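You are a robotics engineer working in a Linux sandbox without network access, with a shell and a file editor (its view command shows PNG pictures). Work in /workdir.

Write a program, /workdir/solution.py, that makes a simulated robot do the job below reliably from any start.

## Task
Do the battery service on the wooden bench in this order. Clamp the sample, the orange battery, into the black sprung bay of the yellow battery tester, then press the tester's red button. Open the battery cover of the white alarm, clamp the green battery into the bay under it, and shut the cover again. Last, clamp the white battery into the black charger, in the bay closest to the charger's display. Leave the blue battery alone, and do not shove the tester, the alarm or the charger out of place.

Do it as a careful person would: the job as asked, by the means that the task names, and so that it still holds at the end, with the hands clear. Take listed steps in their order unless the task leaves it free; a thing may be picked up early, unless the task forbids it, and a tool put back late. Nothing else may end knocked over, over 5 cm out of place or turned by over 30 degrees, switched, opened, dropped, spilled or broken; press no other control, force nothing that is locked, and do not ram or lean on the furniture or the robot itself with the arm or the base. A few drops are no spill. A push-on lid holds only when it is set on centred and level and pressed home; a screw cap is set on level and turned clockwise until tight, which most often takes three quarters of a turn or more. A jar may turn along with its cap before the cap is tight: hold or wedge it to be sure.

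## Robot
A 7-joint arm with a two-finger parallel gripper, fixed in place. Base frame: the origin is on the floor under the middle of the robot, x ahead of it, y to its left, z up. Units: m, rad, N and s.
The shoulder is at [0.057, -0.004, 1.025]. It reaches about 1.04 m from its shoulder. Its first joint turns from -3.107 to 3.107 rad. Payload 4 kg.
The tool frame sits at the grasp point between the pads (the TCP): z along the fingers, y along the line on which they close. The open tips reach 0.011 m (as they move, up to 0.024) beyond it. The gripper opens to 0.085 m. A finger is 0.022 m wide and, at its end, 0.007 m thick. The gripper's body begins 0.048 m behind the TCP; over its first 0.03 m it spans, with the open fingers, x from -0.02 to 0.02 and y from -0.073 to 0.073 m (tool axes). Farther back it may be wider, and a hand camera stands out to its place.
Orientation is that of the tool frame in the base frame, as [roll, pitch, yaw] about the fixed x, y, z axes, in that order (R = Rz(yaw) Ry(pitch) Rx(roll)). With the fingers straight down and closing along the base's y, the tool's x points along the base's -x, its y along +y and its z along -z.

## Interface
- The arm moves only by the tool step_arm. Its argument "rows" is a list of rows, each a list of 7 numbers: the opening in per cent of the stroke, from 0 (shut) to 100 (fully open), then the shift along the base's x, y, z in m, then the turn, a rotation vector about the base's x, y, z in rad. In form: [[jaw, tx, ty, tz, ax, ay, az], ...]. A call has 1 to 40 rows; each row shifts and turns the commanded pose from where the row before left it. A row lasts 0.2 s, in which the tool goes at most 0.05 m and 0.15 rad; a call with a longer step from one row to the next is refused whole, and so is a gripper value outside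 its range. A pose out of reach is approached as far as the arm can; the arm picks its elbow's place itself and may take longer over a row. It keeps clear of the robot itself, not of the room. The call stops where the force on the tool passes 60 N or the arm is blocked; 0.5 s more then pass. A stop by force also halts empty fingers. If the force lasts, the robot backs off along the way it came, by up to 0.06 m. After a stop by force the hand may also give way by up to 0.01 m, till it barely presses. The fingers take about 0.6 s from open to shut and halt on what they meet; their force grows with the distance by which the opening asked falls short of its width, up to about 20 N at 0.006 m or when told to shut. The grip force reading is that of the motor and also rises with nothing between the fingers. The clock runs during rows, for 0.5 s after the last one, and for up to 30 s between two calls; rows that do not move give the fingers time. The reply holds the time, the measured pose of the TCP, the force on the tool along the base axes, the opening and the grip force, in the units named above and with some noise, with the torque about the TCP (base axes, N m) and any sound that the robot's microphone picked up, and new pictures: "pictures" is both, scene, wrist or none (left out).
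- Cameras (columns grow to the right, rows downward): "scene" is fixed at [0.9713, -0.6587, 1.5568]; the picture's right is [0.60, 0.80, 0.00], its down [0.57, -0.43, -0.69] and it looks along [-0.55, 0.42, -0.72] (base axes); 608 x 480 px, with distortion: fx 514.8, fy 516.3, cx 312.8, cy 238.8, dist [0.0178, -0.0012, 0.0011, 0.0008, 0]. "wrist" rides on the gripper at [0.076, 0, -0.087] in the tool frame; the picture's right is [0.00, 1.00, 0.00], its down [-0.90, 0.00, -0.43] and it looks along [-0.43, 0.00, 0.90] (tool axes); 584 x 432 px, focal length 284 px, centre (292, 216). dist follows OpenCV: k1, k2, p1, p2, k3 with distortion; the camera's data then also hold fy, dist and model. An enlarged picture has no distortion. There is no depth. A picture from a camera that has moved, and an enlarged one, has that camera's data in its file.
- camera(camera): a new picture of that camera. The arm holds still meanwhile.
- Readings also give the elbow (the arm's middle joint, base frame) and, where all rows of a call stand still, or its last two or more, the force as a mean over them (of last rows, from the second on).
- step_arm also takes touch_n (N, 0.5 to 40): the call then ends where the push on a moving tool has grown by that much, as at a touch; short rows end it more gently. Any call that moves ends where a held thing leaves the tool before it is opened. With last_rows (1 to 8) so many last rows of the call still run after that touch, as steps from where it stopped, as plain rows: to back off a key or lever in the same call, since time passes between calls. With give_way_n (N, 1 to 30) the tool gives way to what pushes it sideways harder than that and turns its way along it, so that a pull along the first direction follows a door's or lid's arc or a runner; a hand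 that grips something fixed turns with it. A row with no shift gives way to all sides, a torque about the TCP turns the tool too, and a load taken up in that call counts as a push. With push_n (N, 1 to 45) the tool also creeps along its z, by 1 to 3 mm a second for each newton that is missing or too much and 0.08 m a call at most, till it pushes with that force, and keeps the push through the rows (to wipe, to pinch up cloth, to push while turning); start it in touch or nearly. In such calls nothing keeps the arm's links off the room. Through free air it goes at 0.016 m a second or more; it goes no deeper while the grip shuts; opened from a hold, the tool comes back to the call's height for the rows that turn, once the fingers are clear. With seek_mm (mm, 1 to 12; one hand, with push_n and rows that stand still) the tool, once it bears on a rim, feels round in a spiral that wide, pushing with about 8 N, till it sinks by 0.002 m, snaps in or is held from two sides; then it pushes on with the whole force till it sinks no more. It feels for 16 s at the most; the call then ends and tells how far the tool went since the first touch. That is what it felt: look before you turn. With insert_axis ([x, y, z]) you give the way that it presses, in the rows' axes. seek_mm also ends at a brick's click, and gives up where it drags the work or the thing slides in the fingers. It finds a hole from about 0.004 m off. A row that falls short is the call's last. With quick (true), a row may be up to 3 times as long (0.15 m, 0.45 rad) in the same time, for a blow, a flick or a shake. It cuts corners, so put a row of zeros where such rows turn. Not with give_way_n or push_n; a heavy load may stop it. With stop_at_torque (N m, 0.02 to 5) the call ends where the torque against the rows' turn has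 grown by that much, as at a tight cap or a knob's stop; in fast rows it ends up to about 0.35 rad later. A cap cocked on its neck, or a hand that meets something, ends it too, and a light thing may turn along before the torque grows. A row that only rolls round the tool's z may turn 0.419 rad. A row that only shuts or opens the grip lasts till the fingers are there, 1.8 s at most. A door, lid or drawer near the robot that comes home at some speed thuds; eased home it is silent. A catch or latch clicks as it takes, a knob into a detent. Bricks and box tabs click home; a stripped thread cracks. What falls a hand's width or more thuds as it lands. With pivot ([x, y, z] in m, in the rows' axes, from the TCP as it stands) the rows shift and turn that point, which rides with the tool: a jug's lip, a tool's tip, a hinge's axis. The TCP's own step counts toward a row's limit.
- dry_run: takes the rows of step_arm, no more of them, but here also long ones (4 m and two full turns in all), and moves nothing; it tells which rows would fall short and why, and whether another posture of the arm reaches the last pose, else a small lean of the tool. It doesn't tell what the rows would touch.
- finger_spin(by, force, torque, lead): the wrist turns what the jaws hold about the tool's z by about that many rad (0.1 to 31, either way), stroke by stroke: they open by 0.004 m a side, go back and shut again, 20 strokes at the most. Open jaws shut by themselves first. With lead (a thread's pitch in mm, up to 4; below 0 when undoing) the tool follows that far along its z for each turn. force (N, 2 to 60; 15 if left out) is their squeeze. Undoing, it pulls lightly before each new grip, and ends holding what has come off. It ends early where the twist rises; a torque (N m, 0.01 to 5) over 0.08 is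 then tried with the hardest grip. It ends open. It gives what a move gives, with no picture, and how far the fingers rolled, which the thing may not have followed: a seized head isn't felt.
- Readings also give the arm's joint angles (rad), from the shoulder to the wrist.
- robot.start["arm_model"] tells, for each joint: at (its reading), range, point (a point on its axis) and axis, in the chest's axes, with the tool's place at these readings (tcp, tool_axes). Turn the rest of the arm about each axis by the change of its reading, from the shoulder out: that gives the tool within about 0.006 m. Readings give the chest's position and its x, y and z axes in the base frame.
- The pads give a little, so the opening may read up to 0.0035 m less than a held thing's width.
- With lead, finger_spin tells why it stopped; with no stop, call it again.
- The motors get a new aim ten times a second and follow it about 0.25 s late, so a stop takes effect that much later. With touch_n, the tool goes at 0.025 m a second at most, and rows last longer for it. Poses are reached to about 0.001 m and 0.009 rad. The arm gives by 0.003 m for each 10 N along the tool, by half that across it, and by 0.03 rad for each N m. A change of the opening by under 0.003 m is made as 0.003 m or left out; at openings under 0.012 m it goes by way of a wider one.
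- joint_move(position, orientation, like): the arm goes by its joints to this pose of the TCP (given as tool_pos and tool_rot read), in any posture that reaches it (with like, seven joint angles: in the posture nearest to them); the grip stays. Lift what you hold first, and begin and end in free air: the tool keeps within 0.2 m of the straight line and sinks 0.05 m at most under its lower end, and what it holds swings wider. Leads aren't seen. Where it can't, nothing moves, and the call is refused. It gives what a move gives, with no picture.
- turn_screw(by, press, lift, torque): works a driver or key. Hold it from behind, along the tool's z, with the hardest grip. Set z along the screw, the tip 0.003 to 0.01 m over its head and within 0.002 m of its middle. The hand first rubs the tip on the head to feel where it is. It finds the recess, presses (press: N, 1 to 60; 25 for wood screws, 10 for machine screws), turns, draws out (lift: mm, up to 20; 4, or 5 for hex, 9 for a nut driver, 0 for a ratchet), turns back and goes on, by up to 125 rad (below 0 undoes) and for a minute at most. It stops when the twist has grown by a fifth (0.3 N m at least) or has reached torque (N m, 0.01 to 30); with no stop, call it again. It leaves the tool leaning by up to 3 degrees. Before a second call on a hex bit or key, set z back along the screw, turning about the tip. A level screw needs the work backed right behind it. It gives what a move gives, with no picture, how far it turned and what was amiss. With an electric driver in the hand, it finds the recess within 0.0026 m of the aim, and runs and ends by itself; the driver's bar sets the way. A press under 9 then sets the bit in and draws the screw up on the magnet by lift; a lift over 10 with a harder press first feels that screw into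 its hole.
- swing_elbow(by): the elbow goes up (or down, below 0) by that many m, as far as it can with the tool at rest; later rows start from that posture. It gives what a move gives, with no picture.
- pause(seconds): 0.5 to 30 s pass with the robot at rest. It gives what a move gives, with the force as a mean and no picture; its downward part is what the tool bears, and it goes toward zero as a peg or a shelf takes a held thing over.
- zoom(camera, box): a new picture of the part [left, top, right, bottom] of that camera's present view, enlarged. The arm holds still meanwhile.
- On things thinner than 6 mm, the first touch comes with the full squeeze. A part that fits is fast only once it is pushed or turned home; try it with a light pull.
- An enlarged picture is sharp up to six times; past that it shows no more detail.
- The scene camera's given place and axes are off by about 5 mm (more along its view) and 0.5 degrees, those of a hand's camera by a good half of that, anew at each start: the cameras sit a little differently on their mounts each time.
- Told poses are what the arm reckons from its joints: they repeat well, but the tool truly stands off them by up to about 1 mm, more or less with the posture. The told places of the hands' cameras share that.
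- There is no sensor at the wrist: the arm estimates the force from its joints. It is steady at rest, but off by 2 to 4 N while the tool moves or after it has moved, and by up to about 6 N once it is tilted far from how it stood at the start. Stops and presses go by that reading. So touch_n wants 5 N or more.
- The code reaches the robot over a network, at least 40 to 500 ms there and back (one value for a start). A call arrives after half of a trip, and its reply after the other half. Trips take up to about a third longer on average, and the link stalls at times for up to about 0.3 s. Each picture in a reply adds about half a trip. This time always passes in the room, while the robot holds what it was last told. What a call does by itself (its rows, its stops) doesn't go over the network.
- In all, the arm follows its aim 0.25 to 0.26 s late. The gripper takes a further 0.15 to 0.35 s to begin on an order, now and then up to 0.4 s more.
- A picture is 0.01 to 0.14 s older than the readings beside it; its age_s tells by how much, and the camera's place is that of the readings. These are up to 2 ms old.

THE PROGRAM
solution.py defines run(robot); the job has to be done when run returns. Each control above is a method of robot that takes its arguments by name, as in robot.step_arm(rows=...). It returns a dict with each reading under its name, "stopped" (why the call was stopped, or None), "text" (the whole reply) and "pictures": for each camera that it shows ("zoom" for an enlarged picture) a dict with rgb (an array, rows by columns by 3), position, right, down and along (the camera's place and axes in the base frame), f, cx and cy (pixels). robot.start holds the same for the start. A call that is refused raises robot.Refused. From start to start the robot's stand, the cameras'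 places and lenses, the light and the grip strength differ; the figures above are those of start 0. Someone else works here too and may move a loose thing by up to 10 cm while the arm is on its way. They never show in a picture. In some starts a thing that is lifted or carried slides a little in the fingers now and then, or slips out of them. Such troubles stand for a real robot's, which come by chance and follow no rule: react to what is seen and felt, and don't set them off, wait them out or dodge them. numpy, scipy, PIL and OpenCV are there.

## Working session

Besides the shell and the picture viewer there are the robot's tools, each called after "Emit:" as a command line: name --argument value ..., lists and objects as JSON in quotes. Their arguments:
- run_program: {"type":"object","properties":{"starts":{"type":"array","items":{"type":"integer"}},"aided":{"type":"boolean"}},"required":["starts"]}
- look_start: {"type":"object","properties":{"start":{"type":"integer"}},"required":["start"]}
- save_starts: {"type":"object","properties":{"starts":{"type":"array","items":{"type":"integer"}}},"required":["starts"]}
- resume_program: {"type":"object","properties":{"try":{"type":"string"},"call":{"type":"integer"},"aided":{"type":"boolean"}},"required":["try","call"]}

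Start 0 reads:
clock: 0.0
tool_pos: [0.4552, 0.0661, 1.0925]
tool_rot: [3.14, 0.002, 3.14]
force: [0.0, 0.0, 0.0]
torque: [0.0, 0.0, 0.0]
gripper_width: 0.0853
finger_force: 0.0
joint angles: [-0.613, 0.414, -1.171, 1.445, 0.38, 1.529, 2.599]
elbow: [0.1888, -0.1021, 1.412]
chest position: [0.0001, -0.0, 1.025]
chest axes: [[1.0, -0.0002, 0.0], [0.0002, 1.0, 0.0], [0.0, 0.0, 1.0]]
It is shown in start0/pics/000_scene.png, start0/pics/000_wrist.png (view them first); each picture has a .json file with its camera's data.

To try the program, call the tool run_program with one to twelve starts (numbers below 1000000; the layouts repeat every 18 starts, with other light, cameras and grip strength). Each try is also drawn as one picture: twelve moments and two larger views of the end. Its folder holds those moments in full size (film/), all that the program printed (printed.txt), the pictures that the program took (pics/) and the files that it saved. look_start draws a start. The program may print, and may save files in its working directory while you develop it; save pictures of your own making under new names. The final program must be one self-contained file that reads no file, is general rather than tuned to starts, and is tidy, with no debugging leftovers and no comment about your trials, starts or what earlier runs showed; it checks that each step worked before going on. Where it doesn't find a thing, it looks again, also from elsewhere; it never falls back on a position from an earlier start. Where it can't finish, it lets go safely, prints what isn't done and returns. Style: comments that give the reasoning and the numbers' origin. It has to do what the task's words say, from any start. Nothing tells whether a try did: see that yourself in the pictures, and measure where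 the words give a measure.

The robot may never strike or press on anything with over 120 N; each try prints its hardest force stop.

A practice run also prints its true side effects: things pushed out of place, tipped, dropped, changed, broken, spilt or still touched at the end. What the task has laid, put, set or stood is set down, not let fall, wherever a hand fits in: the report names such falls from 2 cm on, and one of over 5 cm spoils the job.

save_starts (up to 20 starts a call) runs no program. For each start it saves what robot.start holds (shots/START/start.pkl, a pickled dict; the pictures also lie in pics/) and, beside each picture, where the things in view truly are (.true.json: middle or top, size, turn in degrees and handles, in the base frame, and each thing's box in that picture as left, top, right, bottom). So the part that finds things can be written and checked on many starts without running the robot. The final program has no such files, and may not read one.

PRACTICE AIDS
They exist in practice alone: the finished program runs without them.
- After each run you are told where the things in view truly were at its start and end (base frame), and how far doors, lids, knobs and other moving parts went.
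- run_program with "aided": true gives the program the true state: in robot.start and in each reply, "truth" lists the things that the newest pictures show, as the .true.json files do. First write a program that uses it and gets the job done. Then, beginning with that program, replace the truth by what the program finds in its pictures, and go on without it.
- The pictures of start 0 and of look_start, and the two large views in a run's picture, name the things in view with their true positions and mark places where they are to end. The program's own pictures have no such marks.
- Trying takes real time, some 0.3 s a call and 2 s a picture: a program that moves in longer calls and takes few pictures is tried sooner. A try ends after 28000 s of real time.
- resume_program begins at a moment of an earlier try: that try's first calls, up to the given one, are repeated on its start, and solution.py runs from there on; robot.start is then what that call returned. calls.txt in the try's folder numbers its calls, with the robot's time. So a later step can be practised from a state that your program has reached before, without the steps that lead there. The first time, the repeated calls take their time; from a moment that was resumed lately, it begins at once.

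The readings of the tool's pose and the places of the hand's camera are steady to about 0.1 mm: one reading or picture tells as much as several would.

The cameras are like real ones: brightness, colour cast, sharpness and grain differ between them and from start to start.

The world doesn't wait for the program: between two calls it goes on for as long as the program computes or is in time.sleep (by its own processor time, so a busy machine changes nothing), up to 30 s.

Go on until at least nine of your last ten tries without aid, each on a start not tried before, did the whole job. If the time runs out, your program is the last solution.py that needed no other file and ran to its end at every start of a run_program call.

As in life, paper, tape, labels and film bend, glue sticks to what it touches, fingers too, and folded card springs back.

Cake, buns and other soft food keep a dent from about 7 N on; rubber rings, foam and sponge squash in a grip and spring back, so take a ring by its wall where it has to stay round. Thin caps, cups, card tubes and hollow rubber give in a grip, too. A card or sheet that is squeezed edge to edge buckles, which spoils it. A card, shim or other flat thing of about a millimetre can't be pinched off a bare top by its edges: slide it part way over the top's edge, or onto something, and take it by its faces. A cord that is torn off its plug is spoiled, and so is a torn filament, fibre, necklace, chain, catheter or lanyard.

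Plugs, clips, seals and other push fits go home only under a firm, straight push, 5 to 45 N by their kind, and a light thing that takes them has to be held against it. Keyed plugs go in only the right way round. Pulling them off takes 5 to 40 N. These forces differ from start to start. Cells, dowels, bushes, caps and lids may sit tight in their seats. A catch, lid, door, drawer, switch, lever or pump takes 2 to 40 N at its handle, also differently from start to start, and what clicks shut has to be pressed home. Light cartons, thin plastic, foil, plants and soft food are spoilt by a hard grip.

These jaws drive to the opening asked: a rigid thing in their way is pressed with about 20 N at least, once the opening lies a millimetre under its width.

```bash
cd /workdir; ls -laR . | head -50; cat start0/pics/*.json; nproc; free -g; python3 -V; pip list 2>/dev/null
```

```text
.:
total 16
drwxr-xr-x  4 agent agent 4096 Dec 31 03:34 .
drwxr-xr-x 22 root  root  4096 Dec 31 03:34 ..
drwxr-xr-x  2 agent agent 4096 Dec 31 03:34 pics
drwxr-xr-x  3 agent agent 4096 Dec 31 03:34 start0

./pics:
total 8
drwxr-xr-x 2 agent agent 4096 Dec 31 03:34 .
drwxr-xr-x 4 agent agent 4096 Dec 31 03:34 ..

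./start0:
total 12
drwxr-xr-x 3 agent agent 4096 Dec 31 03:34 .
drwxr-xr-x 4 agent agent 4096 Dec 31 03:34 ..
drwxr-xr-x 2 agent agent 4096 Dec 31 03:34 pics

./start0/pics:
total 704
drwxr-xr-x 2 agent agent   4096 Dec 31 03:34 .
drwxr-xr-x 3 agent agent   4096 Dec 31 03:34 ..
-rw-r--r-- 1 agent agent    276 Jan  1  1970 000_scene.json
-rw-r--r-- 1 agent agent 405291 Jan  1  1970 000_scene.png
-rw-r--r-- 1 agent agent    193 Jan  1  1970 000_wrist.json
-rw-r--r-- 1 agent agent 297597 Jan  1  1970 000_wrist.png
{"position": [0.9713, -0.6587, 1.5568], "right": [0.6028, 0.7979, 0.0], "down": [0.5739, -0.4336, -0.6948], "along": [-0.5543, 0.4188, -0.7192], "f": 514.8, "cx": 312.8, "cy": 238.8, "fy": 516.3, "dist": [0.0178, -0.0012, 0.0011, 0.0008, 0], "model": "radial", "age_s": 0.073}{"position": [0.38, 0.0661, 1.1785], "right": [0.0015, 1.0, 0.0015], "down": [0.9021, -0.0021, 0.4315], "along": [0.4315, 0.0008, -0.9021], "f": 284.2, "cx": 292.0, "cy": 216.0, "age_s": 0.025}2
               total        used        free      shared  buff/cache   available
Mem:               3           0           3           0           0           3
Swap:              0           0           0
Python 3.13.15
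```

View /workdir/start0/pics/000_scene.png

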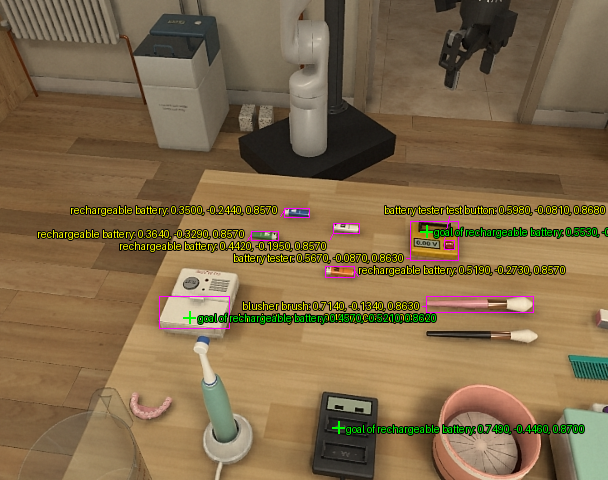

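View /workdir/start0/pics/000_wrist.png

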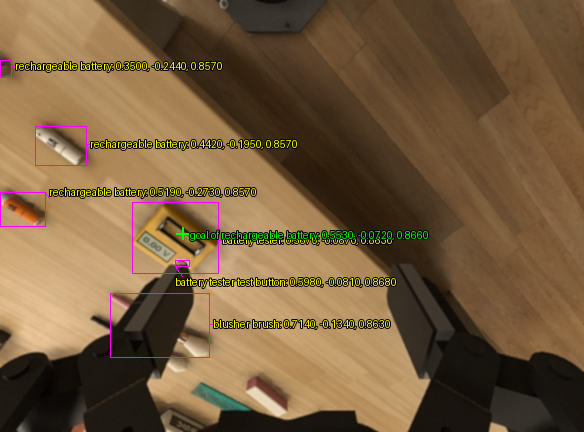

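Emit:
save_starts --starts '[0,1,2,3,4,5,6,7,8,9,10,11,12,13,14,15,16,17]'

```text
shots/0: start.pkl, pics/000_scene.true.json, pics/000_wrist.true.json
shots/1: start.pkl, pics/000_scene.true.json, pics/000_wrist.true.json
shots/2: start.pkl, pics/000_scene.true.json, pics/000_wrist.true.json
shots/3: start.pkl, pics/000_scene.true.json, pics/000_wrist.true.json
shots/4: start.pkl, pics/000_scene.true.json, pics/000_wrist.true.json
shots/5: start.pkl, pics/000_scene.true.json, pics/000_wrist.true.json
shots/6: start.pkl, pics/000_scene.true.json, pics/000_wrist.true.json
shots/7: start.pkl, pics/000_scene.true.json, pics/000_wrist.true.json
shots/8: start.pkl, pics/000_scene.true.json, pics/000_wrist.true.json
shots/9: start.pkl, pics/000_scene.true.json, pics/000_wrist.true.json
shots/10: start.pkl, pics/000_scene.true.json, pics/000_wrist.true.json
shots/11: start.pkl, pics/000_scene.true.json, pics/000_wrist.true.json
shots/12: start.pkl, pics/000_scene.true.json, pics/000_wrist.true.json
shots/13: start.pkl, pics/000_scene.true.json, pics/000_wrist.true.json
shots/14: start.pkl, pics/000_scene.true.json, pics/000_wrist.true.json
shots/15: start.pkl, pics/000_scene.true.json, pics/000_wrist.true.json
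shots/16: start.pkl, pics/000_scene.true.json, pics/000_wrist.true.json
shots/17: start.pkl, pics/000_scene.true.json, pics/000_wrist.true.json
```

```bash
cd /workdir; python3 -c "
import numpy, scipy, cv2, PIL; print(numpy.__version__, scipy.__version__, cv2.__version__, PIL.__version__)"; python3 -c "import matplotlib; print(matplotlib.__version__)"; python3 -c "import torch"; python3 -c "import sklearn"; which gcc g++
```

```text
2.3.5 1.16.1 4.12.0 12.3.0Traceback (most recent call last):
  File "<string>", line 1, in <module>
    import matplotlib; print(matplotlib.__version__)
    ^^^^^^^^^^^^^^^^^
ModuleNotFoundError: No module named 'matplotlib'
Traceback (most recent call last):
  File "<string>", line 1, in <module>
    import torch
ModuleNotFoundError: No module named 'torch'
Traceback (most recent call last):
  File "<string>", line 1, in <module>
    import sklearn
ModuleNotFoundError: No module named 'sklearn'
which: no gcc in (/usr/local/sbin:/usr/local/bin:/usr/sbin:/usr/bin:/sbin:/bin)
which: no g++ in (/usr/local/sbin:/usr/local/bin:/usr/sbin:/usr/bin:/sbin:/bin)
```

```bash
cd /workdir; ls -R shots/0; cat shots/0/pics/000_scene.true.json; echo; cat shots/0/pics/000_wrist.true.json; python3 -c "
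import pickle
d=pickle.load(open('shots/0/start.pkl','rb'))
for k,v in d.items():
    if k=='pictures':
        for c,p in v.items(): print(c,{a:(b if a!='rgb' else b.shape) for a,b in p.items()})
    else: print(k,repr(v))
"
python3 -c "
from PIL import Image
for n,ss in enumerate([range(0,6),range(6,12),range(12,18)]):
    M=Image.new('RGB',(608*3,480*2))
    for i,s in enumerate(ss):
        im=Image.open(f'shots/{s}/pics/000_scene.png'); print(s,im.size, Image.open(f'shots/{s}/pics/000_wrist.png').size)
        M.paste(im,(608*(i%3),480*(i//3)))
    M.save(f'/tmp/m{n}.png')
"
```

```text
shots/0:
pics
start.pkl

shots/0/pics:
000_scene.json
000_scene.png
000_scene.true.json
000_wrist.json
000_wrist.png
000_wrist.true.json
{"time_s": 0.0, "things": [{"name": "rechargeable battery", "centre": [0.519, -0.273, 0.857], "size": [0.014, 0.014, 0.05], "yaw": 135.0, "tilt": 90, "foot_top_z": [0.85, 0.864], "box": [325, 266, 354, 277]}, {"name": "battery tester bay", "top": [0.553, -0.072, 0.866], "size": [0.052, 0.017], "yaw": 45.0}, {"name": "battery tester test button", "centre": [0.598, -0.081, 0.868], "handles": [[0.598, -0.081, 0.87]], "moves": "slides", "axis": [0.0, 0.0, -1.0], "now": -0.0, "shut_open": [0.0, 0.002], "box": [444, 240, 454, 249]}, {"name": "alarm battery cover", "centre": [0.458, -0.522, 0.882], "handles": [[0.445, -0.509, 0.889]], "moves": "turns", "axis": [0.71, 0.71, 0.0], "pivot": [0.478, -0.542, 0.88], "now": -0.0, "shut_open": [0.0, 105.0], "box": [159, 296, 229, 328]}, {"name": "rechargeable battery", "centre": [0.364, -0.329, 0.857], "size": [0.014, 0.014, 0.05], "yaw": -45.0, "tilt": 90, "foot_top_z": [0.85, 0.864], "box": [251, 231, 278, 240]}, {"name": "alarm battery bay", "top": [0.457, -0.521, 0.862], "size": [0.052, 0.017], "yaw": -135.0},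 {"name": "rechargeable battery", "centre": [0.442, -0.195, 0.857], "size": [0.014, 0.014, 0.05], "yaw": 135.0, "tilt": 90, "foot_top_z": [0.85, 0.864], "box": [333, 223, 359, 233]}, {"name": "charger front bay", "top": [0.749, -0.446, 0.87], "size": [0.052, 0.017], "yaw": -135.0}, {"name": "battery tester", "centre": [0.567, -0.087, 0.863], "size": [0.084, 0.075, 0.027], "yaw": 45.0, "tilt": 0, "foot_top_z": [0.85, 0.877], "box": [410, 221, 458, 260]}, {"name": "blusher brush", "centre": [0.714, -0.134, 0.863], "size": [0.17, 0.029, 0.026], "yaw": 50.0, "tilt": 0, "foot_top_z": [0.85, 0.876], "box": [426, 296, 533, 312]}, {"name": "rechargeable battery", "centre": [0.35, -0.244, 0.857], "size": [0.014, 0.014, 0.05], "yaw": 135.0, "tilt": 90, "foot_top_z": [0.85, 0.864], "box": [284, 208, 309, 217]}]}
{"time_s": 0.0, "things": [{"name": "rechargeable battery", "centre": [0.519, -0.273, 0.857], "size": [0.014, 0.014, 0.05], "yaw": 135.0, "tilt": 90, "foot_top_z": [0.85, 0.864], "box": [0, 192, 45, 226]}, {"name": "battery tester bay", "top": [0.553, -0.072, 0.866], "size": [0.052, 0.017], "yaw": 45.0}, {"name": "battery tester test button", "centre": [0.598, -0.081, 0.868], "handles": [[0.598, -0.081, 0.87]], "moves": "slides", "axis": [0.0, 0.0, -1.0], "now": -0.0, "shut_open": [0.0, 0.002], "box": [175, 260, 189, 266]}, {"name": "alarm battery cover", "centre": [0.458, -0.522, 0.882], "handles": [[0.445, -0.509, 0.889]], "moves": "turns", "axis": [0.71, 0.71, 0.0], "pivot": [0.478, -0.542, 0.88], "now": -0.0, "shut_open": [0.0, 105.0]}, {"name": "rechargeable battery", "centre": [0.364, -0.329, 0.857], "size": [0.014, 0.014, 0.05], "yaw": -45.0, "tilt": 90, "foot_top_z": [0.85, 0.864]}, {"name": "alarm battery bay", "top": [0.457, -0.521, 0.862], "size": [0.052, 0.017],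 "yaw": -135.0}, {"name": "rechargeable battery", "centre": [0.442, -0.195, 0.857], "size": [0.014, 0.014, 0.05], "yaw": 135.0, "tilt": 90, "foot_top_z": [0.85, 0.864], "box": [35, 126, 86, 165]}, {"name": "charger front bay", "top": [0.749, -0.446, 0.87], "size": [0.052, 0.017], "yaw": -135.0}, {"name": "battery tester", "centre": [0.567, -0.087, 0.863], "size": [0.084, 0.075, 0.027], "yaw": 45.0, "tilt": 0, "foot_top_z": [0.85, 0.877], "box": [132, 202, 218, 273]}, {"name": "blusher brush", "centre": [0.714, -0.134, 0.863], "size": [0.17, 0.029, 0.026], "yaw": 50.0, "tilt": 0, "foot_top_z": [0.85, 0.876], "box": [110, 293, 209, 357]}, {"name": "rechargeable battery", "centre": [0.35, -0.244, 0.857], "size": [0.014, 0.014, 0.05], "yaw": 135.0, "tilt": 90, "foot_top_z": [0.85, 0.864], "box": [0, 60, 11, 77]}]}stopped None
text 'clock: 0.0\ntool_pos: [0.4552, 0.0661, 1.0925]\ntool_rot: [3.14, 0.002, 3.14]\nforce: [0.0, 0.0, 0.0]\ntorque: [0.0, 0.0, 0.0]\ngripper_width: 0.0853\nfinger_force: 0.0\njoint angles: [-0.613, 0.414, -1.171, 1.445, 0.38, 1.529, 2.599]\nelbow: [0.1888, -0.1021, 1.412]\nchest position: [0.0001, -0.0, 1.025]\nchest axes: [[1.0, -0.0002, 0.0], [0.0002, 1.0, 0.0], [0.0, 0.0, 1.0]]'
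clock 0.0
tool_pos [0.4552, 0.0661, 1.0925]
tool_rot [3.14, 0.002, 3.14]
force [0.0, 0.0, 0.0]
torque [0.0, 0.0, 0.0]
gripper_width 0.0853
finger_force 0.0
joint angles [-0.613, 0.414, -1.171, 1.445, 0.38, 1.529, 2.599]
elbow [0.1888, -0.1021, 1.412]
chest position [0.0001, -0.0, 1.025]
chest axes [[1.0, -0.0002, 0.0], [0.0002, 1.0, 0.0], [0.0, 0.0, 1.0]]
scene {'position': array([ 0.9713, -0.6587,  1.5568]), 'right': array([0.6028, 0.7979, 0.    ]), 'down': array([ 0.5739, -0.4336, -0.6948]), 'along': array([-0.5543,  0.4188, -0.7192]), 'f': 514.8, 'cx': 312.8, 'cy': 238.8, 'fy': 516.3, 'dist': array([ 0.0178, -0.0012,  0.0011,  0.0008,  0.    ]), 'model': 'radial', 'age_s': 0.073, 'rgb': (480, 608, 3)}
wrist {'position': array([0.38  , 0.0661, 1.1785]), 'right': array([0.0015, 1.    , 0.0015]), 'down': array([ 0.9021, -0.0021,  0.4315]), 'along': array([ 4.315e-01,  8.000e-04, -9.021e-01]), 'f': 284.2, 'cx': 292.0, 'cy': 216.0, 'age_s': 0.025, 'rgb': (432, 584, 3)}
arm_model {'at': [-0.61191, 0.41417, -1.17077, 1.44478, 0.37961, 1.52856, 2.59862], 'range': [[-3.05433, 3.05433], [-2.19911, 2.19911], [-3.05433, 3.05433], [0.03491, 2.53073], [-3.05433, 3.05433], [-2.04204, 2.04204], [-3.05433, 3.05433]], 'point': [[0.06, 0.0, -0.1284], [0.0569, -0.0044, 0.0], [0.1226, -0.0583, 0.1926], [0.1889, -0.1018, 0.3875], [0.3643, 0.0108, 0.3815], [0.4549, 0.0656, 0.3772], [0.455, 0.066, 0.2098]], 'axis': [[0.0, 0.0, 1.0], [0.5744, 0.8186, 0.0], [-0.3294, 0.2312, -0.9154], [-0.4665, 0.8031, 0.3707], [-0.8558, -0.5157, 0.0404], [-0.5161, 0.8565, 0.0004], [-0.0013, -0.0012, 1.0]], 'slides': [False, False, False, False, False, False, False], 'tcp': [0.4552, 0.0661, 0.0677], 'tool_axes': [[-1.0, 0.0007, -0.0013], [0.0007, 1.0, 0.0012], [0.0013, 0.0012, -1.0]]}
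0 (608, 480) (584, 432)
1 (608, 480) (584, 432)
2 (608, 480) (584, 432)
3 (608, 480) (584, 432)
4 (608, 480) (584, 432)
5 (608, 480) (584, 432)
6 (608, 480) (584, 432)
7 (608, 480) (584, 432)
8 (608, 480) (584, 432)
9 (608, 480) (584, 432)
10 (608, 480) (584, 432)
11 (608, 480) (584, 432)
12 (608, 480) (584, 432)
13 (608, 480) (584, 432)
14 (608, 480) (584, 432)
15 (608, 480) (584, 432)
16 (608, 480) (584, 432)
17 (608, 480) (584, 432)
```

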